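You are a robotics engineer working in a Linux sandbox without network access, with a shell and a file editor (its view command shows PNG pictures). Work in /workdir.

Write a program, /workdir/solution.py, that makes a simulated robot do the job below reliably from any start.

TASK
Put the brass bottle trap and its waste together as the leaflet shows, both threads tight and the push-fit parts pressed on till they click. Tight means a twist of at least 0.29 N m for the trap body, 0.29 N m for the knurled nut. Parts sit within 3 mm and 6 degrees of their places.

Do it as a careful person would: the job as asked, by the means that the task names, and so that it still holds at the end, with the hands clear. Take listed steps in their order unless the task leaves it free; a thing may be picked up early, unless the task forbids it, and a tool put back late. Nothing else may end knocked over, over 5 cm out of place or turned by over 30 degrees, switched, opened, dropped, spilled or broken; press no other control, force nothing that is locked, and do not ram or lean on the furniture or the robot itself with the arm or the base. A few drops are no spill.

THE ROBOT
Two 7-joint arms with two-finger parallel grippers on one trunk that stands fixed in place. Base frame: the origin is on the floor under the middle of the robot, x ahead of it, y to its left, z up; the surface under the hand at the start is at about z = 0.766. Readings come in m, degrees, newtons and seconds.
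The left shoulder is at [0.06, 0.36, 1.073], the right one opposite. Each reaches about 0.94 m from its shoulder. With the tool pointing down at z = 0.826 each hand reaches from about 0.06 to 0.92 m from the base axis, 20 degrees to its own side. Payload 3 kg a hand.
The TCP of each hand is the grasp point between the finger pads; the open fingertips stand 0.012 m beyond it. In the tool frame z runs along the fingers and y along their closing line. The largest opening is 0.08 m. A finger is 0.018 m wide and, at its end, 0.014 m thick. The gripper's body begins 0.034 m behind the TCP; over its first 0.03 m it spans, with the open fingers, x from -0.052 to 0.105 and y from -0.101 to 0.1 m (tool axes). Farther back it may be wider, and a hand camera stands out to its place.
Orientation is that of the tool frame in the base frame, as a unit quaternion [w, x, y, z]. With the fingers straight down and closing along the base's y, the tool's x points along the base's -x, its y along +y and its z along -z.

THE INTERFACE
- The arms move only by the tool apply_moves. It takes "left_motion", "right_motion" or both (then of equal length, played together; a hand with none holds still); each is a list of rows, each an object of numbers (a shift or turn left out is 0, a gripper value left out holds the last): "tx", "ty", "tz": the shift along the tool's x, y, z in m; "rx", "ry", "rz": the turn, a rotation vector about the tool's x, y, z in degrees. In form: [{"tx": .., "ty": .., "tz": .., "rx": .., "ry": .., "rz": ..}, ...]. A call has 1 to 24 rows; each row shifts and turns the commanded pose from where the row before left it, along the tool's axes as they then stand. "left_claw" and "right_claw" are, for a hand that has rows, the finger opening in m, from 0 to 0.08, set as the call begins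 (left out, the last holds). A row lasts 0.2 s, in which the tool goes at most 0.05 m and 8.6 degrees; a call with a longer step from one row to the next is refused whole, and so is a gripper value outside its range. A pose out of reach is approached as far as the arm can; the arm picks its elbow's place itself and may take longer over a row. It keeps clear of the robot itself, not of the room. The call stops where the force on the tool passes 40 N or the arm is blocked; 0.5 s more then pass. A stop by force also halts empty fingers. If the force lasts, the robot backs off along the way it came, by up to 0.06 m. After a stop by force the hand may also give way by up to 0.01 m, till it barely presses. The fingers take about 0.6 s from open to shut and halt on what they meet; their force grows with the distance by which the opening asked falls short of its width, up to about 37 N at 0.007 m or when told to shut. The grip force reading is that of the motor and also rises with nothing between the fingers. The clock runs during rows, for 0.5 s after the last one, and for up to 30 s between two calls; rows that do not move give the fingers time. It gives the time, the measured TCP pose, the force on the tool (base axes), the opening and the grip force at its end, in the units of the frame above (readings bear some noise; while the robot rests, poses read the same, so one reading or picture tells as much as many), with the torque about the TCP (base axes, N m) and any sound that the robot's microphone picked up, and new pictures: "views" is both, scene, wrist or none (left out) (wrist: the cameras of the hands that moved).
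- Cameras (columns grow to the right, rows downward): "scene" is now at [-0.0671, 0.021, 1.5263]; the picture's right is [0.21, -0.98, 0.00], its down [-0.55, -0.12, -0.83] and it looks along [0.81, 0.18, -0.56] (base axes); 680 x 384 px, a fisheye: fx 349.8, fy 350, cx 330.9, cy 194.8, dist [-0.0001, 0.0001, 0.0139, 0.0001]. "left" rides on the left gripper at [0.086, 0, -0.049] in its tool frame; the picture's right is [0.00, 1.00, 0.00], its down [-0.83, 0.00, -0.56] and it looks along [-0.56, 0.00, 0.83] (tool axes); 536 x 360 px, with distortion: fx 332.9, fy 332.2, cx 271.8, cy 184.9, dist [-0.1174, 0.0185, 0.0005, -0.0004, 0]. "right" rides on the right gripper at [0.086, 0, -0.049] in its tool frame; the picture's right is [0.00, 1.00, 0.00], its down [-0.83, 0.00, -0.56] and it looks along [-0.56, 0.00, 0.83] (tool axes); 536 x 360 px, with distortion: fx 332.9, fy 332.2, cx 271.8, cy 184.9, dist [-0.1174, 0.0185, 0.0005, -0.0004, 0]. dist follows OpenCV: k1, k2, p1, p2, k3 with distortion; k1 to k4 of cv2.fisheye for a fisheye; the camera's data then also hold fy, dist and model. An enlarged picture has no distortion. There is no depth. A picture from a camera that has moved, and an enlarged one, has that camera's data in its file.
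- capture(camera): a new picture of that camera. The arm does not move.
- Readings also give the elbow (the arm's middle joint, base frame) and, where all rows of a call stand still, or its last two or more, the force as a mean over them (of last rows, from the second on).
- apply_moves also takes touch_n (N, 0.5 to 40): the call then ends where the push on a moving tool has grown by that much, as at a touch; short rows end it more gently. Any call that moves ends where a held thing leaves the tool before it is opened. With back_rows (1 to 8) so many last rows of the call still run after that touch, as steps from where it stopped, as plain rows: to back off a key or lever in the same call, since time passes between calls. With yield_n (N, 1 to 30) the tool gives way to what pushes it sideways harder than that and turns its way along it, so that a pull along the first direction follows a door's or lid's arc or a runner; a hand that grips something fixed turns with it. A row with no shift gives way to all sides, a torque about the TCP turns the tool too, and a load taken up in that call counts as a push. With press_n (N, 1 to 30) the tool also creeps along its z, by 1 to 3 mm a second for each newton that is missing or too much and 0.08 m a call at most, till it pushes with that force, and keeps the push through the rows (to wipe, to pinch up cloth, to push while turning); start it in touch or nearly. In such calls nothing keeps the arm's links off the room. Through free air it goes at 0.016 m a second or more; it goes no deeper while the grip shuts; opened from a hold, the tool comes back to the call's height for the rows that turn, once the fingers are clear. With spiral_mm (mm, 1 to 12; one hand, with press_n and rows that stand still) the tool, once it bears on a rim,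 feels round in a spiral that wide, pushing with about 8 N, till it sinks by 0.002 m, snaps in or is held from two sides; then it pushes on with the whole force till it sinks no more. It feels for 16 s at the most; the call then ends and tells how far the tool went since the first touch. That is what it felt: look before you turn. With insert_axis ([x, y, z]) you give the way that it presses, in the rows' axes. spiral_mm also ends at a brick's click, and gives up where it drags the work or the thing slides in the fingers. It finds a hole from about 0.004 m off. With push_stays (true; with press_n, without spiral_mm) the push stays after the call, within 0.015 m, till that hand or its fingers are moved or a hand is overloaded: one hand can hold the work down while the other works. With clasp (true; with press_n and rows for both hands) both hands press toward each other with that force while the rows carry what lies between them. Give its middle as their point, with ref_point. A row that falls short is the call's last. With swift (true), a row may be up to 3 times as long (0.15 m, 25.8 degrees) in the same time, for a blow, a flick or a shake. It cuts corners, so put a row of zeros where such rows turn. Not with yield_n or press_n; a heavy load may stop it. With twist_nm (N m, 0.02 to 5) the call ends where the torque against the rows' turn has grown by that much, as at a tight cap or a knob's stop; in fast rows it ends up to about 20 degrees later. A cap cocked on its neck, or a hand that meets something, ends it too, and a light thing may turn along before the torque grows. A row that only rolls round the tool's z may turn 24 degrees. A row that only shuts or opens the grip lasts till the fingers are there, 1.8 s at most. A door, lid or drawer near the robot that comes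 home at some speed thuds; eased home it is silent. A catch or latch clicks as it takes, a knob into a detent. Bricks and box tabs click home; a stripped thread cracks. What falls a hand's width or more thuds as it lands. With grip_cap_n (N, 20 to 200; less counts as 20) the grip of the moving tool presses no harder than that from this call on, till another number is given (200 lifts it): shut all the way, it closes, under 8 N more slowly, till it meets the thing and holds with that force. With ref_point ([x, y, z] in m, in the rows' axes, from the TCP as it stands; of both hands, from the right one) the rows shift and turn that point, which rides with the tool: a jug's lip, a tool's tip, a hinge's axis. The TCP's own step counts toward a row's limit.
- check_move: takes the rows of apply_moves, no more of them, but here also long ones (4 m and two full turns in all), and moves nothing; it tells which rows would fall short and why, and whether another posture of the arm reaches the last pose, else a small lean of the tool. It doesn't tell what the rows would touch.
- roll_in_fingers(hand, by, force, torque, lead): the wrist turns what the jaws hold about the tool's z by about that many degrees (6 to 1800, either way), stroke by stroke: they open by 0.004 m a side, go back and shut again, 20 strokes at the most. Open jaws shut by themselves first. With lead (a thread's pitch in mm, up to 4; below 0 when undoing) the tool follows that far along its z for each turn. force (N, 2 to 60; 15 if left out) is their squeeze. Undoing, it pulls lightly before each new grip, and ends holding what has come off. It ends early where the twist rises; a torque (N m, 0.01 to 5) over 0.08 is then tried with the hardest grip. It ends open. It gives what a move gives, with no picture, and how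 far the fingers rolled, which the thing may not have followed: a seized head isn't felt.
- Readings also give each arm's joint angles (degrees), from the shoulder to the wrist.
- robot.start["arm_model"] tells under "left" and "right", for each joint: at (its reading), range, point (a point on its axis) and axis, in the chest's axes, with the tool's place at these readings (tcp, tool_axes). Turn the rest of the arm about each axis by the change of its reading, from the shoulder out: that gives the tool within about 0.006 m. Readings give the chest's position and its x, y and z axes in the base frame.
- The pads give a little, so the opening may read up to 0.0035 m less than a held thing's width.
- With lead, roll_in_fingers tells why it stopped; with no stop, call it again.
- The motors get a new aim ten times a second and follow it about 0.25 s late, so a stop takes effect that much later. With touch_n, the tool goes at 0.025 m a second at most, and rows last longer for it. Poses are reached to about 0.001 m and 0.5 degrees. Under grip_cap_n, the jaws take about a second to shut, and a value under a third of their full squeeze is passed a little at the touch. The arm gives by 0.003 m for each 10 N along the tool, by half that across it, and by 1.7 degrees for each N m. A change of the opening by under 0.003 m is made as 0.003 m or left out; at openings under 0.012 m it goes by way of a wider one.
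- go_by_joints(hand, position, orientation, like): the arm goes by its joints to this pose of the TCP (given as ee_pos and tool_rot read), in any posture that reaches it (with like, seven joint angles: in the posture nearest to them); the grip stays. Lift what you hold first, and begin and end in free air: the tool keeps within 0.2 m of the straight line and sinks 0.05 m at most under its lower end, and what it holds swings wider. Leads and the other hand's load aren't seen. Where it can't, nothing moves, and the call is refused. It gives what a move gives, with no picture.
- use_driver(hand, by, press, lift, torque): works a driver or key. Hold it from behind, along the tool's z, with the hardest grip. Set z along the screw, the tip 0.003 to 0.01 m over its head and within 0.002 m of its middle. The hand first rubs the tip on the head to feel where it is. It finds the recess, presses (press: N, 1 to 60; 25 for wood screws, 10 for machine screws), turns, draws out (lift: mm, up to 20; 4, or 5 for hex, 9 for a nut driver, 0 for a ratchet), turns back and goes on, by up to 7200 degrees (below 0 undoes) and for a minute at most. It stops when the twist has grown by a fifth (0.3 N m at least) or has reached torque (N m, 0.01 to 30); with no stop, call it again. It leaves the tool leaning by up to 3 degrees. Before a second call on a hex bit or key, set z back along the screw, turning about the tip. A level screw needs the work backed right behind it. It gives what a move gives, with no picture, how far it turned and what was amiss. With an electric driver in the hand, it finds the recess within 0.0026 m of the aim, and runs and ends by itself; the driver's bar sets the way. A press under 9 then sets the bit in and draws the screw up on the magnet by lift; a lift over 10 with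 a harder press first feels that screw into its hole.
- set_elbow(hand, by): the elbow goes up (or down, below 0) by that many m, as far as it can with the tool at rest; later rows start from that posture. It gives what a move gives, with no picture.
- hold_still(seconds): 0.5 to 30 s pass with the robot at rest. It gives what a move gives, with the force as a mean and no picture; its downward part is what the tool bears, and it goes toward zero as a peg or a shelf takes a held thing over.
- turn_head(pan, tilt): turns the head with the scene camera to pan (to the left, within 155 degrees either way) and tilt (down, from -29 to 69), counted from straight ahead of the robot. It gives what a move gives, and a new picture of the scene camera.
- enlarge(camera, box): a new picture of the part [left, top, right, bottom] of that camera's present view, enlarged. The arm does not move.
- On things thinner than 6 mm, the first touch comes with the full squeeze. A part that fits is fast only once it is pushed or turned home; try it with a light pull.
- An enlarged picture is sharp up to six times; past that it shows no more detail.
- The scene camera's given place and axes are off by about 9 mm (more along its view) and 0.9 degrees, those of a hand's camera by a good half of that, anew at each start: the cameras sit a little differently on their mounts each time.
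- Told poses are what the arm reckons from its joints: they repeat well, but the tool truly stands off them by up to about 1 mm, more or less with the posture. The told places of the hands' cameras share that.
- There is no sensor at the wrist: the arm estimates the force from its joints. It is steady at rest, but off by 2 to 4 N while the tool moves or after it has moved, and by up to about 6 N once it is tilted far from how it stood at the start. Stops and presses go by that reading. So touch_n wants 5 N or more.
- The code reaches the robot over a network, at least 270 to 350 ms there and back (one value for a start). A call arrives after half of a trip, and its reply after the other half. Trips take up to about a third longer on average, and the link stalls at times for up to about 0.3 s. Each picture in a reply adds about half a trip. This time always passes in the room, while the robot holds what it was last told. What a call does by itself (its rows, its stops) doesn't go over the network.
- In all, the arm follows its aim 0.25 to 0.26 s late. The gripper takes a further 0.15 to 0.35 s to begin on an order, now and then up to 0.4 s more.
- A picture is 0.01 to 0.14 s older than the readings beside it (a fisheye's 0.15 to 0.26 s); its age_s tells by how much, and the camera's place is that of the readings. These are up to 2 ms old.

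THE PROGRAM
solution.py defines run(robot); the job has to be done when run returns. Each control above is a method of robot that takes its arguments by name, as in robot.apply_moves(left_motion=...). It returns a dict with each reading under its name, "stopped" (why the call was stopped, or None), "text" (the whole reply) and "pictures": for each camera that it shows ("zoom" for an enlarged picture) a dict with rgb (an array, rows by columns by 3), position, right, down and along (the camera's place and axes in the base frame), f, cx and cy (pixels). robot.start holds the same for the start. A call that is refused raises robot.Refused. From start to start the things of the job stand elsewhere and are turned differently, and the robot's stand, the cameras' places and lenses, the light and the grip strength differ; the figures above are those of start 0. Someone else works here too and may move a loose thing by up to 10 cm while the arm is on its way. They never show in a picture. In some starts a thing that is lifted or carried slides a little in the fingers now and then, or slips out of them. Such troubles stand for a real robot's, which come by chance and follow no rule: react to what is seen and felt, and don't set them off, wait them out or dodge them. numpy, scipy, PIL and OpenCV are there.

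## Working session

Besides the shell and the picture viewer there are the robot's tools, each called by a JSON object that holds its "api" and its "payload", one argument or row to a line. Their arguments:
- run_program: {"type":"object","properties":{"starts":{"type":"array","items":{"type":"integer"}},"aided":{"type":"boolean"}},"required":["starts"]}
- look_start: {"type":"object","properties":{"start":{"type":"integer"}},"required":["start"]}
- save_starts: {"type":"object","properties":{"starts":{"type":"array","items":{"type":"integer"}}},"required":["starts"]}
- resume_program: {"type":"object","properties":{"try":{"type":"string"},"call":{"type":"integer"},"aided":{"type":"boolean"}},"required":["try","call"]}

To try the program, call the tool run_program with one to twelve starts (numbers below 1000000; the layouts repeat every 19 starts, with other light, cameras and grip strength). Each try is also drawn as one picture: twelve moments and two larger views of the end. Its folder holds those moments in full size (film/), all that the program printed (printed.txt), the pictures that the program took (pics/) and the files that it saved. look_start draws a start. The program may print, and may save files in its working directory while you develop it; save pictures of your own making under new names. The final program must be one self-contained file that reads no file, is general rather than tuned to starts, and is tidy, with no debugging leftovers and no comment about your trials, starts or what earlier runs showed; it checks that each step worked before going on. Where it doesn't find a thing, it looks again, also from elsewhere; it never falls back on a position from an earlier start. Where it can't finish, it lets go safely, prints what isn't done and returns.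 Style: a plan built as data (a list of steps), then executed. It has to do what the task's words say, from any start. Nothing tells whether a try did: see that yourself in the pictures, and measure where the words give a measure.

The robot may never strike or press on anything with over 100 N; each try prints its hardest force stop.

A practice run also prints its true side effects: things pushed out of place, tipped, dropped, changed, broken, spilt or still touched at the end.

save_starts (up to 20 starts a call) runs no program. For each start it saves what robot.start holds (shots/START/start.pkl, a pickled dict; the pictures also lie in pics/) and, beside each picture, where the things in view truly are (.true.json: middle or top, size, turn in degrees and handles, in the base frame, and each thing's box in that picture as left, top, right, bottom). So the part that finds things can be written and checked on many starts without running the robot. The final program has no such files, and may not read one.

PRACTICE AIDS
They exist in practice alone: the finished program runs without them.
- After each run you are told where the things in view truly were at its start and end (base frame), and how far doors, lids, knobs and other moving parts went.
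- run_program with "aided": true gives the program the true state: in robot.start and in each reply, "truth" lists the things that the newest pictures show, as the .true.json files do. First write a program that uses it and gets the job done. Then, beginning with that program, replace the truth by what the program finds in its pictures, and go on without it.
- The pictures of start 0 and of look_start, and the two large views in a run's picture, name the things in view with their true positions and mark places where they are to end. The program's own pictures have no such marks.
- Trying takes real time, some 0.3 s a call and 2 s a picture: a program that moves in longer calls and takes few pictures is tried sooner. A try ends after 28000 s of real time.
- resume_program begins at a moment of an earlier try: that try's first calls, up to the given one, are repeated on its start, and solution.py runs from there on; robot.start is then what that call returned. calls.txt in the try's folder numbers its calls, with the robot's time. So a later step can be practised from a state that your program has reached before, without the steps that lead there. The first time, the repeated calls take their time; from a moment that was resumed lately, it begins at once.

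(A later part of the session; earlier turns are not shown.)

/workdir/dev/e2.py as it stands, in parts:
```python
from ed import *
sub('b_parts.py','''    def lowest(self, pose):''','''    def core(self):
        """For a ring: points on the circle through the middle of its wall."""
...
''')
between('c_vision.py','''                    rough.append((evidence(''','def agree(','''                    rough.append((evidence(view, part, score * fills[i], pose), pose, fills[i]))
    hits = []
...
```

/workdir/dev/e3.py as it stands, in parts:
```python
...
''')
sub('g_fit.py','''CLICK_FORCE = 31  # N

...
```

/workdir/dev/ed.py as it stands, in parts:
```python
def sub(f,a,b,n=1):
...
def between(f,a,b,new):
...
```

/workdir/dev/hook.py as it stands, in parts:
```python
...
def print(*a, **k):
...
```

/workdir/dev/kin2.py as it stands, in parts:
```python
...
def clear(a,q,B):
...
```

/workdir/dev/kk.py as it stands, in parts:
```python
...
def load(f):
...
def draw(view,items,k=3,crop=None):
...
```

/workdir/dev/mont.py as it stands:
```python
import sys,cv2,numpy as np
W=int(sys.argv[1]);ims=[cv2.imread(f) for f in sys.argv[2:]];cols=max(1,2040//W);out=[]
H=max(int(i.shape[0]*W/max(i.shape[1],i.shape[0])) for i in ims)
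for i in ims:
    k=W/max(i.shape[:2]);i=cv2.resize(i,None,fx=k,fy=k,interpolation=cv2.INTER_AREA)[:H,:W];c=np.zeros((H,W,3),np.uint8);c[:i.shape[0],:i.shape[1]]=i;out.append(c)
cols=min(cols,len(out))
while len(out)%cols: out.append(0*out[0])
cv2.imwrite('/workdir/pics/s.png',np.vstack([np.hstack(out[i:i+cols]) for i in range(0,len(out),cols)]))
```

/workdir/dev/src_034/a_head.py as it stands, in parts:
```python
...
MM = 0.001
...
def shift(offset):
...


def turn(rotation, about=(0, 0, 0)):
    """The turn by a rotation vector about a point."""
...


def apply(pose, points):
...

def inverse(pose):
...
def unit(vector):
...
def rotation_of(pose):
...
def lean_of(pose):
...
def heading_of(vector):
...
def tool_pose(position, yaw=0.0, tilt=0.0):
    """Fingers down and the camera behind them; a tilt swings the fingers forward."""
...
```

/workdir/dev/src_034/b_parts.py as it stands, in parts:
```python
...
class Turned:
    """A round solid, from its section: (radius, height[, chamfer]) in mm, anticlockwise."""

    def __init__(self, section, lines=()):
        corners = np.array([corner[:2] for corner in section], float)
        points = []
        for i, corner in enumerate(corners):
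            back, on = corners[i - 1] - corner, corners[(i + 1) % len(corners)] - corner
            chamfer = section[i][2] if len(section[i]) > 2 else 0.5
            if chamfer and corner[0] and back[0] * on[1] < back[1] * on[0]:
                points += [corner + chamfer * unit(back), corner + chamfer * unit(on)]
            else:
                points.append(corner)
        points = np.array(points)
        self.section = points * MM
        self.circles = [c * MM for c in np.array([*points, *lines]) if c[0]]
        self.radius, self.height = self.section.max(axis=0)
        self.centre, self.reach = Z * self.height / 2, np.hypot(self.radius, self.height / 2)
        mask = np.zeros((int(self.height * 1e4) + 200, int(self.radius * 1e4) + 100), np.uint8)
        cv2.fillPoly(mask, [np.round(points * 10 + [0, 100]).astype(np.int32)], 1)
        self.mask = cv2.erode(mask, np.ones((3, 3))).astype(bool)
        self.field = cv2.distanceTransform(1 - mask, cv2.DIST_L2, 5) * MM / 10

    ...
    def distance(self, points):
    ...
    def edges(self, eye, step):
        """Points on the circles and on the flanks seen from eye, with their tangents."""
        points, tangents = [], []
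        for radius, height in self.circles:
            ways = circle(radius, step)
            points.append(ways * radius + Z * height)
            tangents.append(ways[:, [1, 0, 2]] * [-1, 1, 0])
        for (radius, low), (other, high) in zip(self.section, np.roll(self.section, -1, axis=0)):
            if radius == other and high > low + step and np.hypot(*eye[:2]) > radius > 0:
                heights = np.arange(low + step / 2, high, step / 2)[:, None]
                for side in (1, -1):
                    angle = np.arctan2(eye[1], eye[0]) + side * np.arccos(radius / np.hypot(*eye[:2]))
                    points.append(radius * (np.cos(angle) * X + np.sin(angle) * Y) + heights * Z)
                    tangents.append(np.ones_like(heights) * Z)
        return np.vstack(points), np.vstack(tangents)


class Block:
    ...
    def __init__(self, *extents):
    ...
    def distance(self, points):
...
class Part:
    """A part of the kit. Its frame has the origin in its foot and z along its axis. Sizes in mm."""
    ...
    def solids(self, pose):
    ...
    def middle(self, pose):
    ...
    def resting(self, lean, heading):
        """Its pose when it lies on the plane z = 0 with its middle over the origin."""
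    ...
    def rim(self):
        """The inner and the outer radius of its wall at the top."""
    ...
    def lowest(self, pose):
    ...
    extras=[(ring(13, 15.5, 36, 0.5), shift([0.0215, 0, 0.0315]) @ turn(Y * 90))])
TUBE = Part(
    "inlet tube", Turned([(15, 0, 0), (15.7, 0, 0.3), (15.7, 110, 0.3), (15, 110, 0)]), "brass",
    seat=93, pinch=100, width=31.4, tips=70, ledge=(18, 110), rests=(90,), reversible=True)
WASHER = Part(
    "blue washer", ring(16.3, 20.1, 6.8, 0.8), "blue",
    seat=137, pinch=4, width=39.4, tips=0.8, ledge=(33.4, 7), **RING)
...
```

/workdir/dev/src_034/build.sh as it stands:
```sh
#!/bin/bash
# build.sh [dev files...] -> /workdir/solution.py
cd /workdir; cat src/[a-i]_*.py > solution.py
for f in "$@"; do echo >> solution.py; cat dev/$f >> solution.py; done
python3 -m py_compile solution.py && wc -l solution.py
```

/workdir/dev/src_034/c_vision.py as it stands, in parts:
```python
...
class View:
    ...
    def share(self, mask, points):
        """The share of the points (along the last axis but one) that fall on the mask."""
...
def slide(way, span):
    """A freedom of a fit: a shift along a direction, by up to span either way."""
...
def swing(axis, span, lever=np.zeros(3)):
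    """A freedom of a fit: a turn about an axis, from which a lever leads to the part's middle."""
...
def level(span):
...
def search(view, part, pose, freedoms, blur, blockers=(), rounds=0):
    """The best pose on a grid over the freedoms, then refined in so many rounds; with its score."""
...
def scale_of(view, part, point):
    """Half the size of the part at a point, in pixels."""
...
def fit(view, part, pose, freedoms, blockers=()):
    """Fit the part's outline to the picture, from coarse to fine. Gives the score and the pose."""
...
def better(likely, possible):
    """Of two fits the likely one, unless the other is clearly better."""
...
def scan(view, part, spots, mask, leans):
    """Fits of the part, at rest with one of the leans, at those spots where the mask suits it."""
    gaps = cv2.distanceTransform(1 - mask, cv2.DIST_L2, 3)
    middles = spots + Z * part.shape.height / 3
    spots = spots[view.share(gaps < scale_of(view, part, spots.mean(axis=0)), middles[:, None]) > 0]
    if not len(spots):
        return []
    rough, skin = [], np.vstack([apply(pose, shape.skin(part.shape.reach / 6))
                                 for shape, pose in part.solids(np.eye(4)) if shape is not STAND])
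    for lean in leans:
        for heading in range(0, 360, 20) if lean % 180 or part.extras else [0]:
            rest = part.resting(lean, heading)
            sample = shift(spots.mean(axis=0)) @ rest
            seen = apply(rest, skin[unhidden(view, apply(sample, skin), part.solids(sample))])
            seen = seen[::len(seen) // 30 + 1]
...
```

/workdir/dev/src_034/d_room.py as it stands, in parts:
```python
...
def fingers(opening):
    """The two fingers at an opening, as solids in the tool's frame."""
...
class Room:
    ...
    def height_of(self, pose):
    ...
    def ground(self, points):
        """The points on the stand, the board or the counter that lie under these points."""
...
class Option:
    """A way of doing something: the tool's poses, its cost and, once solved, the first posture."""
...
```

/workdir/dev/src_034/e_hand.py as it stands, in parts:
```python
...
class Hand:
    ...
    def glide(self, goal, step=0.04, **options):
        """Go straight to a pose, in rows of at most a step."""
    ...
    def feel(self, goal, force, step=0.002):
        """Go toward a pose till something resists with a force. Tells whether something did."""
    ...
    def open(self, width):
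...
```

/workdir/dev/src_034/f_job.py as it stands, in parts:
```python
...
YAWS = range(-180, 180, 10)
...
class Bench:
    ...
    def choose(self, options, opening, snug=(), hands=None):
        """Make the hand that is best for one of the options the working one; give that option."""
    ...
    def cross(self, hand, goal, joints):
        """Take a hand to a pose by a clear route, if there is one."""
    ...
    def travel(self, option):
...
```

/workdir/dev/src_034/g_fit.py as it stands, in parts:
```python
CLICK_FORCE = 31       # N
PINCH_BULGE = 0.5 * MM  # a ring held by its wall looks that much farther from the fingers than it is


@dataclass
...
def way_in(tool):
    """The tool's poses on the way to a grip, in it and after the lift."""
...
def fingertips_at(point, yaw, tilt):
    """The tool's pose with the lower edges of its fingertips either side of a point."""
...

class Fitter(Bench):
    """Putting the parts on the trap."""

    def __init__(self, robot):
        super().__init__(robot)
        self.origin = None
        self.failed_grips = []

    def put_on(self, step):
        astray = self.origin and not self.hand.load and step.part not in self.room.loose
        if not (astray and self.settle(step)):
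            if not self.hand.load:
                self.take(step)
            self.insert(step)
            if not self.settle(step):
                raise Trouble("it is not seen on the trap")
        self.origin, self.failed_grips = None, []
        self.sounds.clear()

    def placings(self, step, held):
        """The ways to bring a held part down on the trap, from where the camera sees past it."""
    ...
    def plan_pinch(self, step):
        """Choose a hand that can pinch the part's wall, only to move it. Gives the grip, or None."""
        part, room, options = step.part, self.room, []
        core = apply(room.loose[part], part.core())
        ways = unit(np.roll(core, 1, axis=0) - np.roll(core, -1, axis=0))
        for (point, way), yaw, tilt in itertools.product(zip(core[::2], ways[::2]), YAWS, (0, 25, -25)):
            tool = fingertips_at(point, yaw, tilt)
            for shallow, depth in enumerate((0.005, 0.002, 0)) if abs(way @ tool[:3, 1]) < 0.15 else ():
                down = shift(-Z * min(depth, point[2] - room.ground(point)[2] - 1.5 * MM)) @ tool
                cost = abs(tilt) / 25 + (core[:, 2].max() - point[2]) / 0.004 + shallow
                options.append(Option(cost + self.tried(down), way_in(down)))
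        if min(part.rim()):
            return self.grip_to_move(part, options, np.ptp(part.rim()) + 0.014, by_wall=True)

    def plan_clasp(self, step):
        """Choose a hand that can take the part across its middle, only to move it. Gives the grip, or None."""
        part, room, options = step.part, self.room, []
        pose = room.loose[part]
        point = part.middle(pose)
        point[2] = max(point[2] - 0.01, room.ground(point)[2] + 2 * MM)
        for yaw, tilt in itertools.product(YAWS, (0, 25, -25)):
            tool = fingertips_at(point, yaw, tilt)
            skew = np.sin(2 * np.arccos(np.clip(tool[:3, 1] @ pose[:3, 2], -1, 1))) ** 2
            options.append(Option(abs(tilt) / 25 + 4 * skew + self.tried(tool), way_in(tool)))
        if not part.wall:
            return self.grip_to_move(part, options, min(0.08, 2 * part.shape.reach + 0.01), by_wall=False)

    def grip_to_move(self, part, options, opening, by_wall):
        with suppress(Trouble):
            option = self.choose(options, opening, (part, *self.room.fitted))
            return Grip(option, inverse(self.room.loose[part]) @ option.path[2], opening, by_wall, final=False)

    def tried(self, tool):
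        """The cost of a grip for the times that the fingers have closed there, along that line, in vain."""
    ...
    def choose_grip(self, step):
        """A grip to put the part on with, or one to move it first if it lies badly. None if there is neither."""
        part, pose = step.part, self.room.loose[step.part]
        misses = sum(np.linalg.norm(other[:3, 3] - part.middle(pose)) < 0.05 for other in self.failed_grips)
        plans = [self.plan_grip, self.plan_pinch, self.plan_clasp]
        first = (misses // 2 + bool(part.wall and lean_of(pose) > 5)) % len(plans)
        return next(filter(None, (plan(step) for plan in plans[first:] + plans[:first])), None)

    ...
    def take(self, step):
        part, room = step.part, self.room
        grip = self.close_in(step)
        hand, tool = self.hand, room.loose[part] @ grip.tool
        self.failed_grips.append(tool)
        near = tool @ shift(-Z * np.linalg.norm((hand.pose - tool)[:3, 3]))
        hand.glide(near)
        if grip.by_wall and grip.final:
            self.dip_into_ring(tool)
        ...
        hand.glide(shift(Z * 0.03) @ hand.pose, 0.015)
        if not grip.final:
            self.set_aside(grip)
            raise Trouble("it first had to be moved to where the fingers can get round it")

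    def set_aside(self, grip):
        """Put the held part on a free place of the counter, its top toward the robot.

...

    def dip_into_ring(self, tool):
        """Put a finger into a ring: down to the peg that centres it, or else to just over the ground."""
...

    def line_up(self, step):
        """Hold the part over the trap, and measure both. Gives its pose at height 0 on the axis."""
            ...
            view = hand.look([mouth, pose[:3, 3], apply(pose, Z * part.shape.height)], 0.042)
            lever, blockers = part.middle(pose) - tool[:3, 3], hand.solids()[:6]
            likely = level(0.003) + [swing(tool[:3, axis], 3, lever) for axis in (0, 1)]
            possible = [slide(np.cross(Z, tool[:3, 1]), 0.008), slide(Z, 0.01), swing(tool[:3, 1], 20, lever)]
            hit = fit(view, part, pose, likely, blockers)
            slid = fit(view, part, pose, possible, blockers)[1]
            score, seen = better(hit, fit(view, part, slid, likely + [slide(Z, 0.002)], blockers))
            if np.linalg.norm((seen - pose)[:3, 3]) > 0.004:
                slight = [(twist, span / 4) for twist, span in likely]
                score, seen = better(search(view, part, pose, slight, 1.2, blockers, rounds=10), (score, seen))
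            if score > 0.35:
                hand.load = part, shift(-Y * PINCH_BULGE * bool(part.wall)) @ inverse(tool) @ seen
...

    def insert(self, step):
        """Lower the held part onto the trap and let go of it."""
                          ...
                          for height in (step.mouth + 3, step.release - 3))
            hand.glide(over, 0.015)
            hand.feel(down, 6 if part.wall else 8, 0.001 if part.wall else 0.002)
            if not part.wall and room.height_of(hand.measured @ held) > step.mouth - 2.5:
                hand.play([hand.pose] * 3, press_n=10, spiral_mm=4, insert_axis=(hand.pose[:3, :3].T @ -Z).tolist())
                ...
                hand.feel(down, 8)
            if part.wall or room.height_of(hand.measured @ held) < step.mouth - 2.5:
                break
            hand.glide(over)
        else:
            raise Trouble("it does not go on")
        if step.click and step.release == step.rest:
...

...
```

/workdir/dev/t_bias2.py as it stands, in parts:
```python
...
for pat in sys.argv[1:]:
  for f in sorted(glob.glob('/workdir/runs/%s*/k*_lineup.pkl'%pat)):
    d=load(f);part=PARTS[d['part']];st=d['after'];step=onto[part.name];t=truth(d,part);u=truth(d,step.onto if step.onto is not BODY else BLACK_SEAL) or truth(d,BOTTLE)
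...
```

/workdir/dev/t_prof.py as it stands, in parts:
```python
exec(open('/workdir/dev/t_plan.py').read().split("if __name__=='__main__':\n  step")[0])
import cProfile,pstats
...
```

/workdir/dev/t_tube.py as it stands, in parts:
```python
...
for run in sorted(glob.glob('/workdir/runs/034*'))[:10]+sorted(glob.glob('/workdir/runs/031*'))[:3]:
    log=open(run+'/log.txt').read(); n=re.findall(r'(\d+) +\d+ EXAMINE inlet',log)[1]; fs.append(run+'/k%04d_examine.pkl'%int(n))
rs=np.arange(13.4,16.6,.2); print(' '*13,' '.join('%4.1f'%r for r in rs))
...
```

View /workdir/pics/s.png

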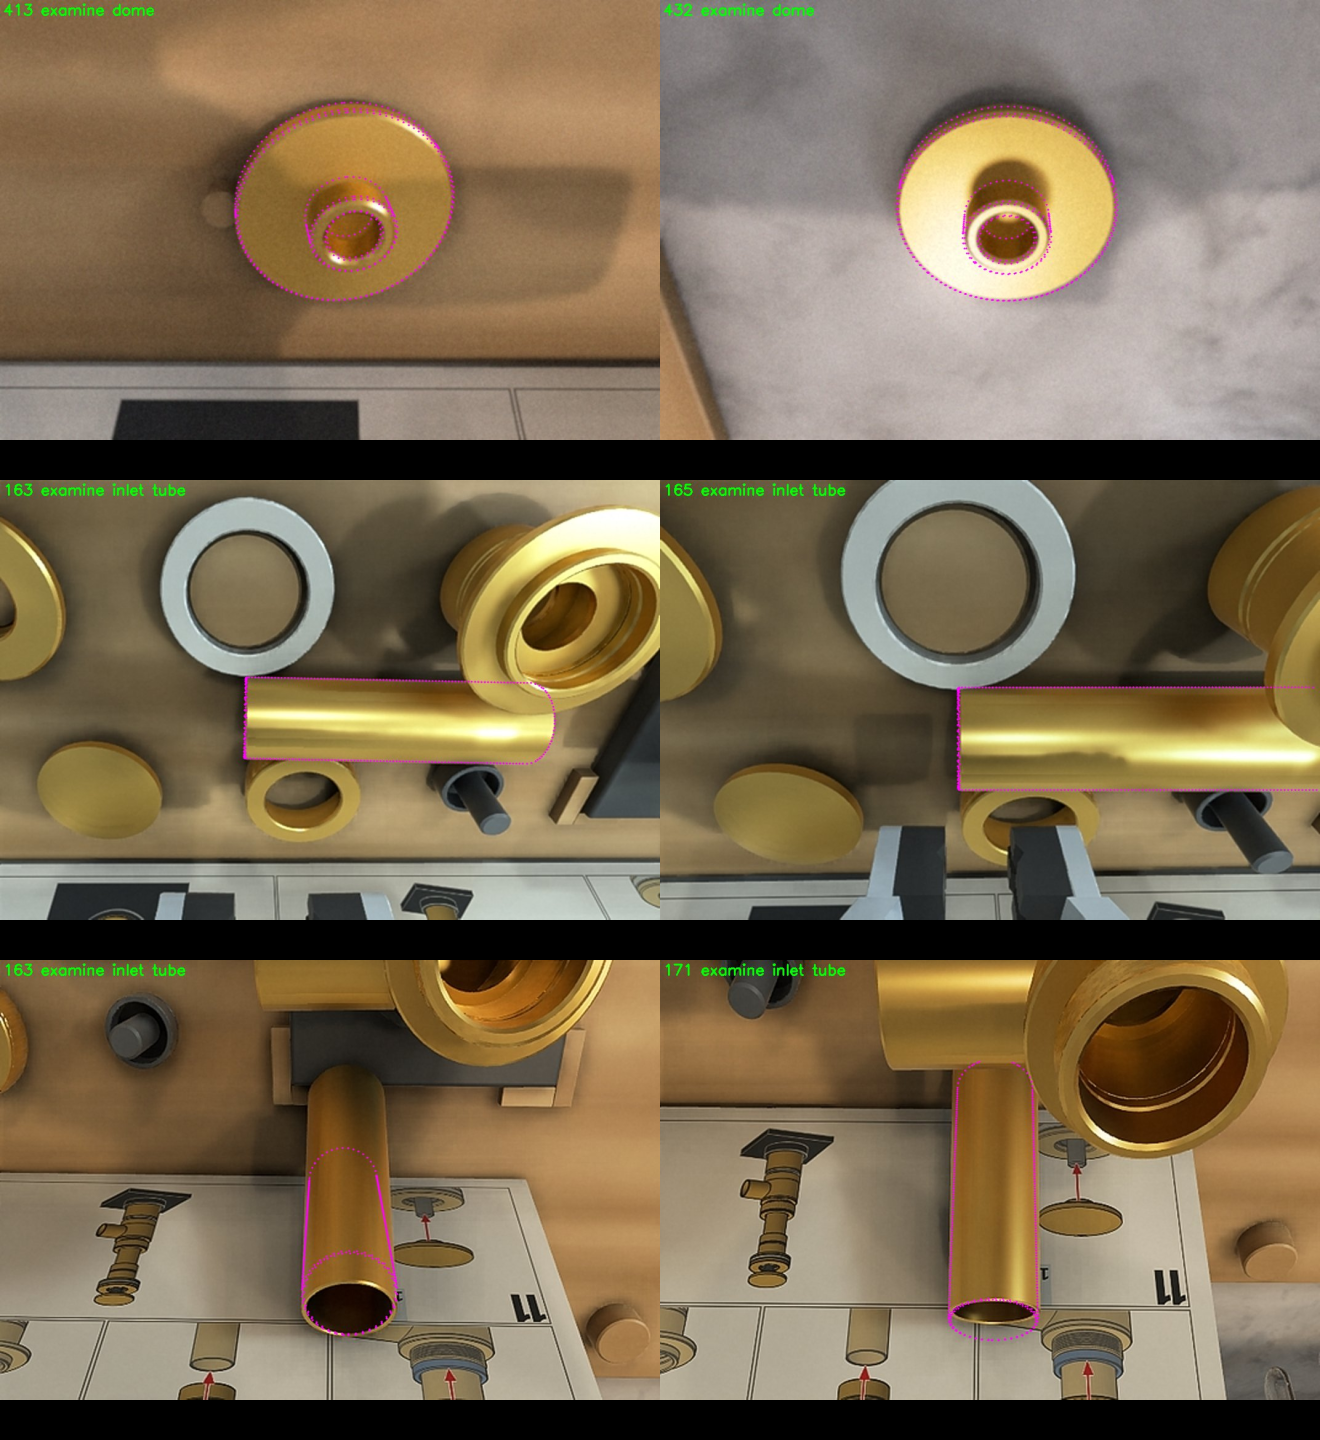

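```bash
cd /workdir; cat > /tmp/e6.py <<'EOF'
import sys; sys.path.insert(0,'/workdir/dev')
from ed import *
sub('b_parts.py','Turned([(15, 0, 0), (15.7, 0, 0.3), (15.7, 110, 0.3), (15, 110, 0)])','Turned([(14.2, 0, 0), (15.7, 0, 0), (15.7, 110, 0), (14.2, 110, 0)])')
sub('b_parts.py','ledge=(18, 110), rests=(90,), reversible=True)','ledge=(18, 110), rests=(90,), falls=(20, 40, 65),\n    reversible=True)')
sub('c_vision.py','''    gaps = cv2.distanceTransform(1 - mask, cv2.DIST_L2, 3)
    middles = spots + Z * part.shape.height / 3
    spots = spots[view.share(gaps < scale_of(view, part, spots.mean(axis=0)), middles[:, None]) > 0]
''','''    gaps = cv2.distanceTransform(1 - mask, cv2.DIST_L2, 3)
    if len(spots):
        middles = spots + Z * part.shape.height / 3
        spots = spots[view.share(gaps < scale_of(view, part, spots.mean(axis=0)), middles[:, None]) > 0]
''')
sub('g_fit.py','''PINCH_BULGE = 0.5 * MM  # a ring held by its wall looks that much farther from the fingers than it is
''','''PINCH_BULGE = 0.5 * MM  # a ring held by its wall looks that much farther from the fingers than it is
UPTURNED = 120         # the lean from which a part has to be turned over
''')
between('g_fit.py','    def plan_clasp(','    def grip_to_move','''    def plan_clasp(self, step):
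        """Choose a hand that can take the part across its middle, only to move it. Gives the grip, or None."""
        part, room, options = step.part, self.room, []
        pose, upturned = room.loose[part], lean_of(room.loose[part]) > UPTURNED
        slender = part.shape.height > 4 * part.shape.radius
        for along, yaw, tilt in itertools.product((0, 0.02, -0.02) if slender else (0,), YAWS, (0, 20, -20)):
            point = part.middle(pose) + along * pose[:3, 2]
            point[2] = max(point[2] - (0.004 if slender else 0.01), room.ground(point)[2] + 1.5 * MM)
            tool = fingertips_at(point, yaw, tilt)
            tool = shift(unit(tool[:3, 0] * [1, 1, 0]) * np.sign(tilt) * 3 * MM) @ tool
            skew = np.sin(2 * np.arccos(np.clip(tool[:3, 1] @ pose[:3, 2], -1, 1))) ** 2
            leant = abs(tilt - 20) / 4 if upturned else abs(tilt) / 25
            options.append(Option(leant + 4 * skew + abs(along) / 0.02 + self.tried(tool), way_in(tool)))
        if not part.wall:
            opening = 2 * (part.shape.radius if slender else part.shape.reach) + 0.01
            return self.grip_to_move(part, options, min(0.08, opening), by_wall=False)

''')
sub('g_fit.py','''        if min(part.rim()):
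            return self.grip_to_move''','''        if min(part.rim()) and (part.wall or abs(room.loose[part][2, 2]) > 0.4):
            return self.grip_to_move''')
sub('g_fit.py','''        first = (misses // 2 + bool(part.wall and lean_of(pose) > 5)) % len(plans)
''','''        first = 2 if lean_of(pose) > UPTURNED else (misses // 2 + bool(part.wall and lean_of(pose) > 5)) % 3
''')
sub('g_fit.py','''        if not grip.final:
            self.set_aside(grip)
''','''        if not grip.final:
            if not self.turn_over(grip):
                self.set_aside(grip)
''')
between('g_fit.py','    def set_aside(','    def dip_into_ring','''    def free_spots(self):
        """Places on the counter to put a part down, each with a cost for its neighbours and its distance."""
        room = self.room
        for y in np.arange(-0.24, 0.17, 0.08):
            spot = room.ground(apply(room.kit, np.array([-0.19, y, 0])))
            gaps = [np.linalg.norm(other.middle(place) - spot) for other, place in room.loose.items()]
            yield spot, (sum(max(0, 0.13 - gap) for gap in gaps) / 0.004
                         + np.linalg.norm(spot - self.hand.pose[:3, 3]) / 0.2)

    def put_down(self, options, opening):
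        """Take the held part to the end of the best of the options, let go and draw the hand up."""
        hand = self.hand
        option = self.choose(options, opening, hands=[hand])
        self.travel(option)
        self.fallen.add(hand.load[0])
        with suppress(Trouble):
            hand.feel(option.path[1], 7, 0.004)
        hand.open(opening)
        down = hand.pose
        hand.glide(shift(Z * 0.06) @ down)
        return down

    def turn_over(self, grip):
        """Swing an upturned part past its edge and let it tip right side up. Tells whether its grip allowed that."""
        room, hand = self.room, self.hand
        part, held = hand.load
        tilts = [tilt for tilt in range(-50, -91, -5) if lean_of(tool_pose(0 * Z, 0, tilt) @ held) < 79]
        if grip.by_wall or lean_of(hand.pose @ held) < UPTURNED or not tilts:
            return False
        options = []
        for (spot, cost), yaw, rise in itertools.product(self.free_spots(), YAWS[::2], (0.004, 0.012, 0.02, 0.03)):
            tool = tool_pose(spot, yaw, tilts[0])
            down = shift(Z * (spot[2] + rise - part.lowest(tool @ held))) @ tool
            options.append(Option(cost + rise / 0.004, [shift(Z * 0.05) @ down, down]))
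        pose = self.put_down(options, grip.opening) @ held
        rest = part.resting(part.rests[0], heading_of(pose[:3, 2]))
        room.loose[part] = shift(room.ground(part.middle(pose))) @ rest
        return True

    def set_aside(self, grip):
        """Put the held part on a free place of the counter, its top toward the robot.

        One that hangs by its wall is trailed, so that it comes to lie flat.
        """
        room, hand = self.room, self.hand
        part, held = hand.load
        pose, tilt = hand.pose @ held, np.degrees(np.arcsin(-hand.pose[2, 0]))
        aside = Y * np.sign(part.middle(held)[1]) * np.mean(part.rim()) * grip.by_wall
        trail, tips = 0 * Y, (hand.pose @ inverse(fingertips_at(0 * Z, hand.yaw, tilt)))[2, 3] - part.lowest(pose)
        if grip.by_wall and lean_of(pose) > 20:
            trail, tips = 2 * aside, 0.003
        options = []
        for (spot, cost), yaw in itertools.product(self.free_spots(), YAWS):
            down = fingertips_at(spot + Z * max(tips, 2 * MM), yaw, tilt) @ shift(-aside)
            facing = 0 if grip.by_wall else 2 + 2 * (down @ held)[0, 2]
            options.append(Option(cost + facing, [shift(Z * 0.065) @ down @ shift(trail), down]))
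        down = self.put_down(options, grip.opening)
        room.loose[part] = shift(room.ground(apply(down, aside))) if grip.by_wall else down @ held

''')
sub('g_fit.py','''        self.sounds.clear()
        for _ in range(3):
            heading = self.line_up(step)''','''        inside = step.mouth - max(2.5, (step.mouth - step.release) / 2)
        self.sounds.clear()
        for _ in range(3):
            heading = self.line_up(step)''')
sub('g_fit.py','room.height_of(hand.measured @ held) > step.mouth - 2.5:','room.height_of(hand.measured @ held) > inside:')
sub('g_fit.py','room.height_of(hand.measured @ held) < step.mouth - 2.5:','room.height_of(hand.measured @ held) < inside:')
EOF
python3 /tmp/e6.py; src/build.sh; cat dev/t_line2.py
```

```text
1937 solution.py
from kk import *
import sys,time
cv2.setNumThreads(1)
fs=sorted(sum([glob.glob('/workdir/runs/%s/k*_lineup.pkl'%a) for a in sys.argv[1].split(',')],[]))
for f in fs:
    d=load(f)
    if len(sys.argv)>2 and d['part'][:3] not in sys.argv[2]: continue
    part=PARTS[d['part']];v=d['view'];st=d['state'];af=d['after'];tool=af['tool'];pose=tool@st['load'][1]
    bl=[(a,tool@p) for a,p in fingers(af['width'])]
    lever=part.middle(pose)-tool[:3,3];t0=time.time()
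    still=search(v,part,pose,level(0.001)+[swing(tool[:3,a],0.7,lever) for a in (0,1)],1.2,bl,rounds=10);t1=time.time()-t0
    was=tool@shift(Y*PINCH_BULGE*bool(part.wall))@af['load'][1]
    s=search(v,part,was,level(0.0001),1.2,bl,rounds=3)[0]
    F=lambda T:(tool[:3,:3].T@(T-pose)[:3,3]*1e3).round(1)
    diff=np.linalg.norm((still[1]-was)[:2,3])*1e3
    if diff>0.7 or part is TUBE: print(f[14:-11],part.name[:6],'%.1fs'%t1,'still %.2f'%still[0],F(still[1]),'was %.2f'%s,F(was),'CHANGED %.1f'%diff if s<still[0]+.06 and diff>0.7 else '',flush=True)
```

```bash
cd /workdir/dev; cat > t_line3.py <<'EOF'
from kk import *
import sys,time,re
cv2.setNumThreads(1)
fs=[]
for run in sorted(sum([glob.glob('/workdir/runs/%s*'%a) for a in sys.argv[1].split(',')],[])):
    try: log=open(run+'/log.txt').read()
    except Exception: continue
    for n in re.findall(r'(\d+) +\d+ LINEUP inlet',log): fs.append(run+'/k%04d_lineup.pkl'%int(n))
for f in fs:
    d=load(f); part=TUBE;view=d['view'];st=d['state'];af=d['after'];tool=af['tool'];pose=tool@st['load'][1]
    blockers=[(a,tool@p) for a,p in fingers(af['width'])]; lever=part.middle(pose)-tool[:3,3]
    likely = level(0.003) + [swing(tool[:3, axis], 3, lever) for axis in (0, 1)]
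    possible = [slide(np.cross(Z, tool[:3, 1]), 0.008), slide(Z, 0.01), swing(tool[:3, 1], 20, lever)]
    hit = fit(view, part, pose, likely, blockers)
    slid = fit(view, part, pose, possible, blockers)[1]
    h2=fit(view, part, slid, likely + [slide(Z, 0.002)], blockers)
    slight = [(twist, span / 4) for twist, span in likely]
    h3=search(view, part, pose, slight, 1.2, blockers, rounds=10)
    score, seen = better(hit, h2)
    if np.linalg.norm((seen - pose)[:3, 3]) > 0.004: score, seen = better(h3,(score,seen))
    F=lambda T:'[%5.1f %5.1f %5.1f]'%tuple((T-pose)[:3,3]*1e3)
    print(f[14:-11].replace('_start',':'),'l%2.0f'%(180-lean_of(tool)),'likely %.2f'%hit[0],F(hit[1]),'slid %.2f'%h2[0],F(h2[1]),'tight %.2f'%h3[0],F(h3[1]),'=>',F(seen),'was',F(tool@af['load'][1]),flush=True)
    if '238' in f or '230' in f: cv2.imwrite('/tmp/lu_%s.png'%f[23:26],draw(view,[(part,seen,blockers)],2)[...,::-1])
EOF
(python3 t_line3.py 034 > /tmp/l1.txt 2>&1 &); python3 t_line3.py 031,029 > /tmp/l2.txt 2>&1; cat /tmp/l1.txt /tmp/l2.txt; python3 mont.py 1000 /tmp/lu_238.png /tmp/lu_230.png
```

```text
034:229/k0154 l15 likely 0.56 [ -0.2 -11.0   0.2] slid 0.53 [ -0.0  -0.4  61.0] tight 0.56 [  0.6  -1.7  -0.0] => [  0.6  -1.7  -0.0] was [ -0.0   0.0   0.1]
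034:230/k0139 l90 likely 0.85 [  8.0  -5.2   0.3] slid 0.86 [  1.6  -1.4  -1.9] tight 0.58 [-13.2   7.8   0.6] => [  8.0  -5.2   0.3] was [  3.0  -3.3  -5.3]
034:231/k0147 l15 likely 0.63 [ -2.7  -5.7   0.2] slid 0.62 [  0.2  -0.3  33.8] tight 0.67 [  0.4  -1.0   0.0] => [  0.4  -1.0   0.0] was [  0.3  -0.3   0.0]
034:232/k0145 l15 likely 0.59 [  0.2  -9.9   0.1] slid 0.60 [ -0.2  -9.5  22.2] tight 0.57 [ -0.2  -1.7   0.0] => [ -0.2  -1.7   0.0] was [ -0.2  -1.5   0.0]
034:233/k0128 l15 likely 0.66 [ -0.1   0.1   0.0] slid 0.45 [  6.8 -10.3 -19.0] tight 0.67 [  0.0  -0.1   0.0] => [ -0.1   0.1   0.0] was [ -0.1   0.3   0.0]
034:234/k0133 l15 likely 0.63 [  0.4  -1.6  -0.0] slid 0.59 [ -0.0   0.0  45.1] tight 0.65 [  0.4  -1.7   0.0] => [  0.4  -1.6  -0.0] was [  0.2  -1.1   0.0]
034:235/k0135 l15 likely 0.64 [ -0.7  -1.3   0.0] slid 0.50 [ -4.2 -20.8  61.1] tight 0.66 [ -0.4  -1.1   0.0] => [ -0.7  -1.3   0.0] was [ -0.6  -0.7   0.0]
034:236/k0142 l15 likely 0.60 [  0.8  -7.8   0.0] slid 0.54 [ -0.9  -1.7  50.9] tight 0.59 [ -2.1  -0.8   0.0] => [ -2.1  -0.8   0.0] was [ -2.1  -0.5   0.0]
034:237/k0130 l15 likely 0.62 [  0.4  -0.5   0.0] slid 0.65 [  0.3  -1.5  -2.1] tight 0.58 [  0.3  -0.5   0.0] => [  0.4  -0.5   0.0] was [  0.4  -1.1  -2.2]
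034:238/k0140 l15 likely 0.55 [  2.5 -14.3   0.6] slid 0.47 [  2.5 -17.2 -35.5] tight 0.54 [  0.1  -3.7   0.0] => [  0.1  -3.7   0.0] was [  1.4 -10.3 -22.9]
029:213/k0151 l15 likely 0.59 [  7.1  -8.0   0.2] slid 0.69 [  1.0  -2.3  -3.2] tight 0.61 [  0.4  -1.4   0.0] => [  1.0  -2.3  -3.2] was [  0.7  -2.0  -3.4]
029:214/k0133 l15 likely 0.63 [  3.6  -3.6   0.0] slid 0.64 [  3.8  -3.7   0.6] tight 0.64 [  0.8   0.9   0.0] => [  0.8   0.9   0.0] was [  3.3  -3.2   0.0]
029:215/k0121 l15 likely 0.74 [  1.3   0.1   0.0] slid 0.65 [ -1.7   1.4  39.9] tight 0.74 [  1.3  -0.5   0.0] => [  1.3   0.1   0.0] was [  1.1   0.3   0.0]
029:216/k0127 l15 likely 0.56 [  4.1  -9.4   0.1] slid 0.59 [  0.4  -1.7  60.4] tight 0.63 [ -0.0  -0.7  -0.0] => [ -0.0  -0.7  -0.0] was [ -0.9  -0.1   0.1]
029:217/k0122 l15 likely 0.70 [ -0.5  -0.1   0.0] slid 0.61 [ -0.6  -1.4  46.9] tight 0.69 [ -0.4  -0.5   0.0] => [ -0.5  -0.1   0.0] was [ -0.6   0.1   0.1]
029:218/k0137 l15 likely 0.75 [ -0.9  -0.5   0.0] slid 0.72 [ -2.2   0.6   1.8] tight 0.74 [ -0.9  -0.9  -0.0] => [ -0.9  -0.5   0.0] was [ -0.9  -0.5   0.0]
029:219/k0126 l15 likely 0.58 [  2.9  -6.1   0.1] slid 0.61 [  1.6   0.8  -1.3] tight 0.58 [  1.5   1.2   0.0] => [  1.5   1.2   0.0] was [  4.1  -4.7   0.0]
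029:220/k0149 l15 likely 0.71 [ -0.4  -0.2   0.0] slid 0.43 [ 17.2 -18.4 -35.6] tight 0.70 [ -0.2  -0.5   0.0] => [ -0.4  -0.2   0.0] was [ -0.5  -0.2   0.0]
031:221/k0220 l15 likely 0.59 [ -0.5 -12.2   0.3] slid 0.48 [ 13.1 -66.9  37.2] tight 0.59 [ -0.5  -1.9   0.0] => [ -0.5  -1.9   0.0] was [ -1.0  -0.5   0.1]
031:222/k0158 l15 likely 0.62 [ -1.8  -5.5   0.0] slid 0.62 [ -0.3  -0.8  25.1] tight 0.63 [  1.2   1.1   0.0] => [  1.2   1.1   0.0] was [ -2.4  -6.7   0.1]
031:223/k0131 l15 likely 0.50 [ -5.0  -6.8   0.2] slid 0.51 [ -3.6 -12.1  -3.2] tight 0.57 [ -1.4   0.9   0.0] => [ -1.4   0.9   0.0] was [ -3.8  -8.0   0.1]
031:224/k0141 l15 likely 0.58 [  2.4  -5.7   0.1] slid 0.60 [  1.8  -4.6  18.3] tight 0.63 [ -0.8  -0.2   0.0] => [ -0.8  -0.2   0.0] was [  2.5  -6.1   0.1]
031:225/k0136 l15 likely 0.58 [  0.6  -8.6   0.0] slid 0.57 [  0.6  -6.3  39.8] tight 0.57 [  0.7  -7.8   0.1] => [  0.7  -7.8   0.1] was [  0.6  -8.5   0.0]
031:226/k0135 l15 likely 0.58 [ -3.1  -9.7   0.3] slid 0.61 [ -0.1   3.1  48.7] tight 0.66 [ -0.7  -0.8   0.0] => [ -0.7  -0.8   0.0] was [ -0.4  -0.4   0.0]
031:227/k0140 l15 likely 0.61 [  4.6  -8.3   0.1] slid 0.66 [  0.6  -2.2  -2.4] tight 0.62 [  0.5  -1.4   0.0] => [  0.5  -1.4   0.0] was [  4.5  -7.9   0.1]
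031:227/k0150 l11 likely 0.75 [ -2.8   2.0  -0.1] slid 0.75 [ -2.8   1.9   0.1] tight 0.74 [ -2.9   2.0  -0.1] => [ -2.8   2.0  -0.1] was [ -3.0   2.2  -0.1]
```

View /workdir/pics/s.png

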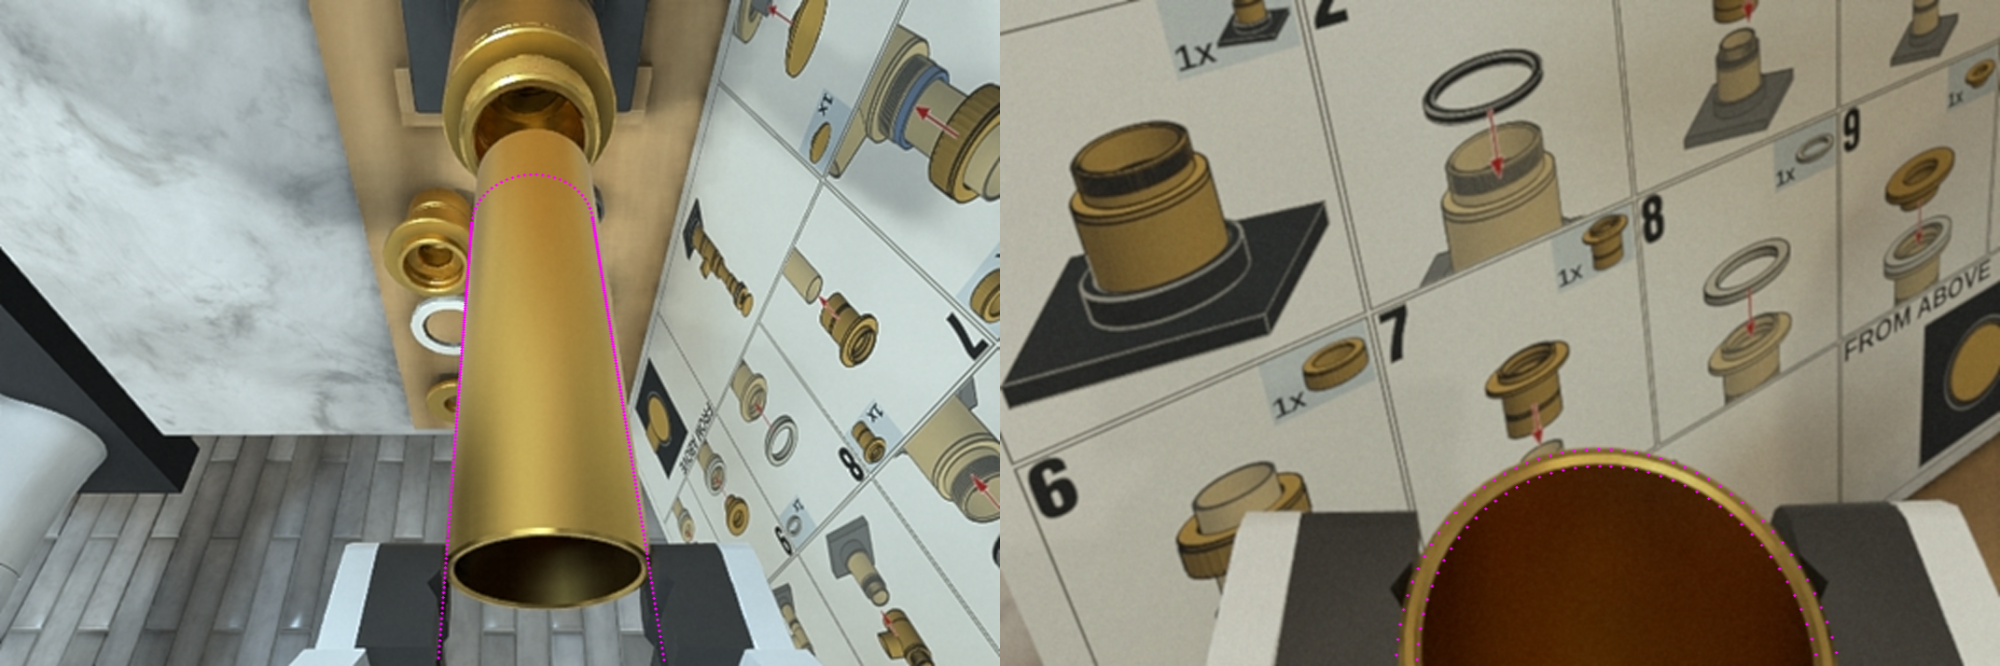

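```bash
cd /workdir; cat > /tmp/e7.py <<'EOF'
import sys; sys.path.insert(0,'/workdir/dev')
from ed import *
sub('b_parts.py','''    def __init__(self, section, lines=()):
''','''    def __init__(self, section, lines=(), flank_weight=2):
''')
sub('b_parts.py','''        self.section = points * MM
''','''        self.section, self.flank_weight = points * MM, flank_weight
''')
sub('b_parts.py','np.arange(low + step / 2, high, step / 2)','np.arange(low + step / 2, high, step / self.flank_weight)')
sub('b_parts.py','''TUBE = Part(
    "inlet tube", Turned([(14.2, 0, 0), (15.7, 0, 0), (15.7, 110, 0), (14.2, 110, 0)]), "brass",
    seat=93, pinch=100, width=31.4, tips=70, ledge=(18, 110), rests=(90,), falls=(20, 40, 65),
    reversible=True)
''','''TUBE_WALL = (14.2, 0, 0), (15.7, 0, 0), (15.7, 110, 0), (14.2, 110, 0)
TUBE = Part(
    "inlet tube", Turned(TUBE_WALL), "brass",
    seat=93, pinch=100, width=31.4, tips=70, ledge=(18, 110), rests=(90,), falls=(20, 40, 65), reversible=True)
# Only its ends tell how the tube hangs in the fingers, so there they count for more than its flanks.
HELD_TUBE = replace(TUBE, shape=Turned(TUBE_WALL, flank_weight=0.4))
''')
sub('g_fit.py','''            lever, blockers = part.middle(pose) - tool[:3, 3], hand.solids()[:6]
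            likely = level(0.003) + [swing(tool[:3, axis], 3, lever) for axis in (0, 1)]
            possible = [slide(np.cross(Z, tool[:3, 1]), 0.008), slide(Z, 0.01), swing(tool[:3, 1], 20, lever)]
            hit = fit(view, part, pose, likely, blockers)
            slid = fit(view, part, pose, possible, blockers)[1]
            score, seen = better(hit, fit(view, part, slid, likely + [slide(Z, 0.002)], blockers))
            if np.linalg.norm((seen - pose)[:3, 3]) > 0.004:
                slight = [(twist, span / 4) for twist, span in likely]
                score, seen = better(search(view, part, pose, slight, 1.2, blockers, rounds=10), (score, seen))
''','''            score, seen = (fit_held_tube if part is TUBE else fit_held)(view, part, pose, tool, hand.solids()[:6])
''')
sub('g_fit.py','''class Fitter(Bench):''','''def fit_held(view, part, pose, tool, blockers):
    """Fit a part in the fingers: about as it was taken, unless it has clearly slid."""
    lever = part.middle(pose) - tool[:3, 3]
    likely = level(0.003) + [swing(tool[:3, axis], 3, lever) for axis in (0, 1)]
    possible = [slide(np.cross(Z, tool[:3, 1]), 0.008), slide(Z, 0.01), swing(tool[:3, 1], 20, lever)]
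    slid = fit(view, part, pose, possible, blockers)[1]
    hit = better(fit(view, part, pose, likely, blockers), fit(view, part, slid, likely + [slide(Z, 0.002)], blockers))
    if np.linalg.norm((hit[1] - pose)[:3, 3]) > 0.004:
        slight = [(twist, span / 4) for twist, span in likely]
        return better(search(view, part, pose, slight, 1.2, blockers, rounds=10), hit)
    return hit


def fit_held_tube(view, part, pose, tool, blockers):
    """Fit the tube in the fingers, where it can slide a long way down and swing a little."""
    def near(drop, swung):
        start = shift(-Z * drop * MM) @ turn(tool[:3, 1] * swung, tool[:3, 3]) @ pose
        lever = part.middle(start) - tool[:3, 3]
        freedoms = level(0.0007) + [slide(Z, 0.001), swing(tool[:3, 1], 1, lever)]
        score, seen = search(view, HELD_TUBE, start, freedoms, 2, blockers, rounds=10)
        return score - 0.002 * drop - 0.008 * abs(swung), seen

    return max(itertools.starmap(near, itertools.product(range(0, 22, 3), range(-6, 7, 2))), key=lambda hit: hit[0])


class Fitter(Bench):''')
sub('g_fit.py','''            hand.glide(over, 0.015)
            hand.feel(down, 6''','''            hand.feel(over, 8, 0.005)
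            hand.feel(down, 6''')
sub('g_fit.py','''                break
            hand.glide(over)
''','''                break
            hand.glide(shift(Z * 0.02) @ over)
''')
EOF
python3 /tmp/e7.py; cd dev; cat > t_line4.py <<'EOF'
from kk import *
import sys,time,re
cv2.setNumThreads(1)
fs=[]
for run in sorted(sum([glob.glob('/workdir/runs/%s*'%a) for a in sys.argv[1].split(',')],[])):
    try: log=open(run+'/log.txt').read()
    except Exception: continue
    for n in re.findall(r'(\d+) +\d+ LINEUP inlet',log):
        seg=log[log.index('LINEUP inlet',log.index('\n%4d '%int(n))):]; seg=seg[:seg.index('_claw')]
        fs.append((run+'/k%04d_lineup.pkl'%int(n),'SPIRAL' if 'spiral' in seg else ''))
for f,sp in fs:
    d=load(f); part=TUBE;view=d['view'];st=d['state'];af=d['after'];tool=af['tool'];pose=tool@st['load'][1]
    blockers=[(a,tool@p) for a,p in fingers(af['width'])]; t0=time.time()
    score,seen=fit_held_tube(view,part,pose,tool,blockers)
    F=lambda T:'[%5.1f %5.1f %5.1f]'%tuple((T-pose)[:3,3]*1e3)
    print(f[14:-11].replace('_start',':'),'l%2.0f'%(180-lean_of(tool)),'%.2f'%score,F(seen),'%.1fd'%np.linalg.norm(rotation_of(seen@inverse(pose))),'was',F(tool@af['load'][1]),sp,'%.1fs'%(time.time()-t0),flush=True)
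    cv2.imwrite('/tmp/lu_%s.png'%f[23:26],draw(view,[(part,seen,blockers)],2)[...,::-1])
EOF
(python3 t_line4.py 034,028,027,026 > /tmp/l1.txt 2>&1 &); python3 t_line4.py 031,029,030 > /tmp/l2.txt 2>&1; sleep 3; cat /tmp/l1.txt /tmp/l2.txt
```

```text
026:206/k0126 l15 0.72 [  0.4  -0.3  -2.0] 0.0d was [ -0.7   1.4   0.0]  1.0s
026:207/k0141 l15 0.70 [  0.4  -1.9  -0.8] 0.3d was [ -0.4  -0.4   0.1]  0.9s
026:208/k0134 l15 0.71 [  2.4  -4.1  -5.5] 2.2d was [ -1.0  -0.8   0.0]  0.9s
026:209/k0130 l15 0.71 [  0.7  -1.5  -3.4] 0.6d was [ -1.1   0.6   0.0]  1.0s
026:210/k0136 l15 0.66 [  1.4  -4.1  -4.9] 1.4d was [  0.6  -0.3   0.0]  1.0s
026:211/k0123 l68 0.85 [ -0.5   1.2 -30.5] 0.1d was [ -0.5  -2.5   0.1] SPIRAL 0.8s
026:212/k0127 l15 0.55 [  1.2   0.3  -1.1] 0.2d was [  3.5  -7.0   0.1] SPIRAL 1.0s
034:229/k0154 l15 0.51 [  0.4  -2.6  -1.9] 0.3d was [ -0.0   0.0   0.1]  0.9s
034:230/k0139 l90 0.85 [  4.1  -3.4  -1.3] 3.5d was [  3.0  -3.3  -5.3]  0.8s
034:231/k0147 l15 0.64 [  0.3  -0.9   0.7] 0.4d was [  0.3  -0.3   0.0]  0.9s
034:232/k0145 l15 0.61 [ -0.4  -3.1  -2.1] 0.4d was [ -0.2  -1.5   0.0]  0.9s
034:233/k0128 l15 0.65 [  0.9  -2.1  -2.0] 0.9d was [ -0.1   0.3   0.0] SPIRAL 0.9s
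034:234/k0133 l15 0.68 [  1.4  -2.9  -3.0] 0.7d was [  0.2  -1.1   0.0]  1.1s
034:235/k0135 l15 0.64 [ -0.2  -0.8   1.1] 0.1d was [ -0.6  -0.7   0.0]  0.9s
034:236/k0142 l15 0.60 [ -0.3  -2.2  -2.1] 0.3d was [ -2.1  -0.5   0.0]  0.9s
034:237/k0130 l15 0.72 [  0.4  -1.2  -1.8] 0.8d was [  0.4  -1.1  -2.2]  0.9s
034:238/k0140 l15 0.66 [  0.6  -5.2 -21.5] 1.1d was [  1.4 -10.3 -22.9]  1.0s
029:213/k0151 l15 0.68 [  1.4  -1.4  -2.1] 0.7d was [  0.7  -2.0  -3.4]  0.9s
029:214/k0133 l15 0.67 [  1.1   0.5  -0.9] 0.9d was [  3.3  -3.2   0.0] SPIRAL 1.1s
029:215/k0121 l15 0.67 [  1.2  -1.2  -0.0] 0.5d was [  1.1   0.3   0.0]  0.9s
029:216/k0127 l15 0.64 [  0.5  -2.7  -2.6] 0.3d was [ -0.9  -0.1   0.1]  1.0s
029:217/k0122 l15 0.67 [  0.4  -1.9  -2.0] 0.1d was [ -0.6   0.1   0.1]  1.0s
029:218/k0137 l15 0.72 [ -1.2  -0.5   1.5] 0.5d was [ -0.9  -0.5   0.0]  1.0s
029:219/k0126 l15 0.59 [  2.2   1.0  -0.3] 0.5d was [  4.1  -4.7   0.0] SPIRAL 1.0s
029:220/k0149 l15 0.67 [  0.6  -1.9  -1.4] 0.4d was [ -0.5  -0.2   0.0]  1.0s
031:221/k0220 l15 0.54 [ -0.1  -4.5  -3.1] 2.5d was [ -1.0  -0.5   0.1] SPIRAL 0.9s
031:222/k0158 l15 0.63 [  1.2   0.1  -1.3] 1.6d was [ -2.4  -6.7   0.1] SPIRAL 1.0s
031:223/k0131 l15 0.60 [ -1.4   0.1  -1.6] 1.1d was [ -3.8  -8.0   0.1] SPIRAL 0.9s
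031:224/k0141 l15 0.64 [  0.1  -2.0  -3.1] 0.1d was [  2.5  -6.1   0.1] SPIRAL 0.8s
031:225/k0136 l15 0.60 [  1.2  -3.3  -5.4] 0.0d was [  0.6  -8.5   0.0] SPIRAL 1.0s
031:226/k0135 l15 0.64 [ -0.8  -1.2   0.1] 0.5d was [ -0.4  -0.4   0.0]  0.9s
031:227/k0140 l15 0.63 [  1.3  -2.2  -1.7] 0.5d was [  4.5  -7.9   0.1] SPIRAL 1.0s
031:227/k0150 l11 0.76 [ -2.5   1.5   0.3] 1.9d was [ -3.0   2.2  -0.1]  1.0s
```

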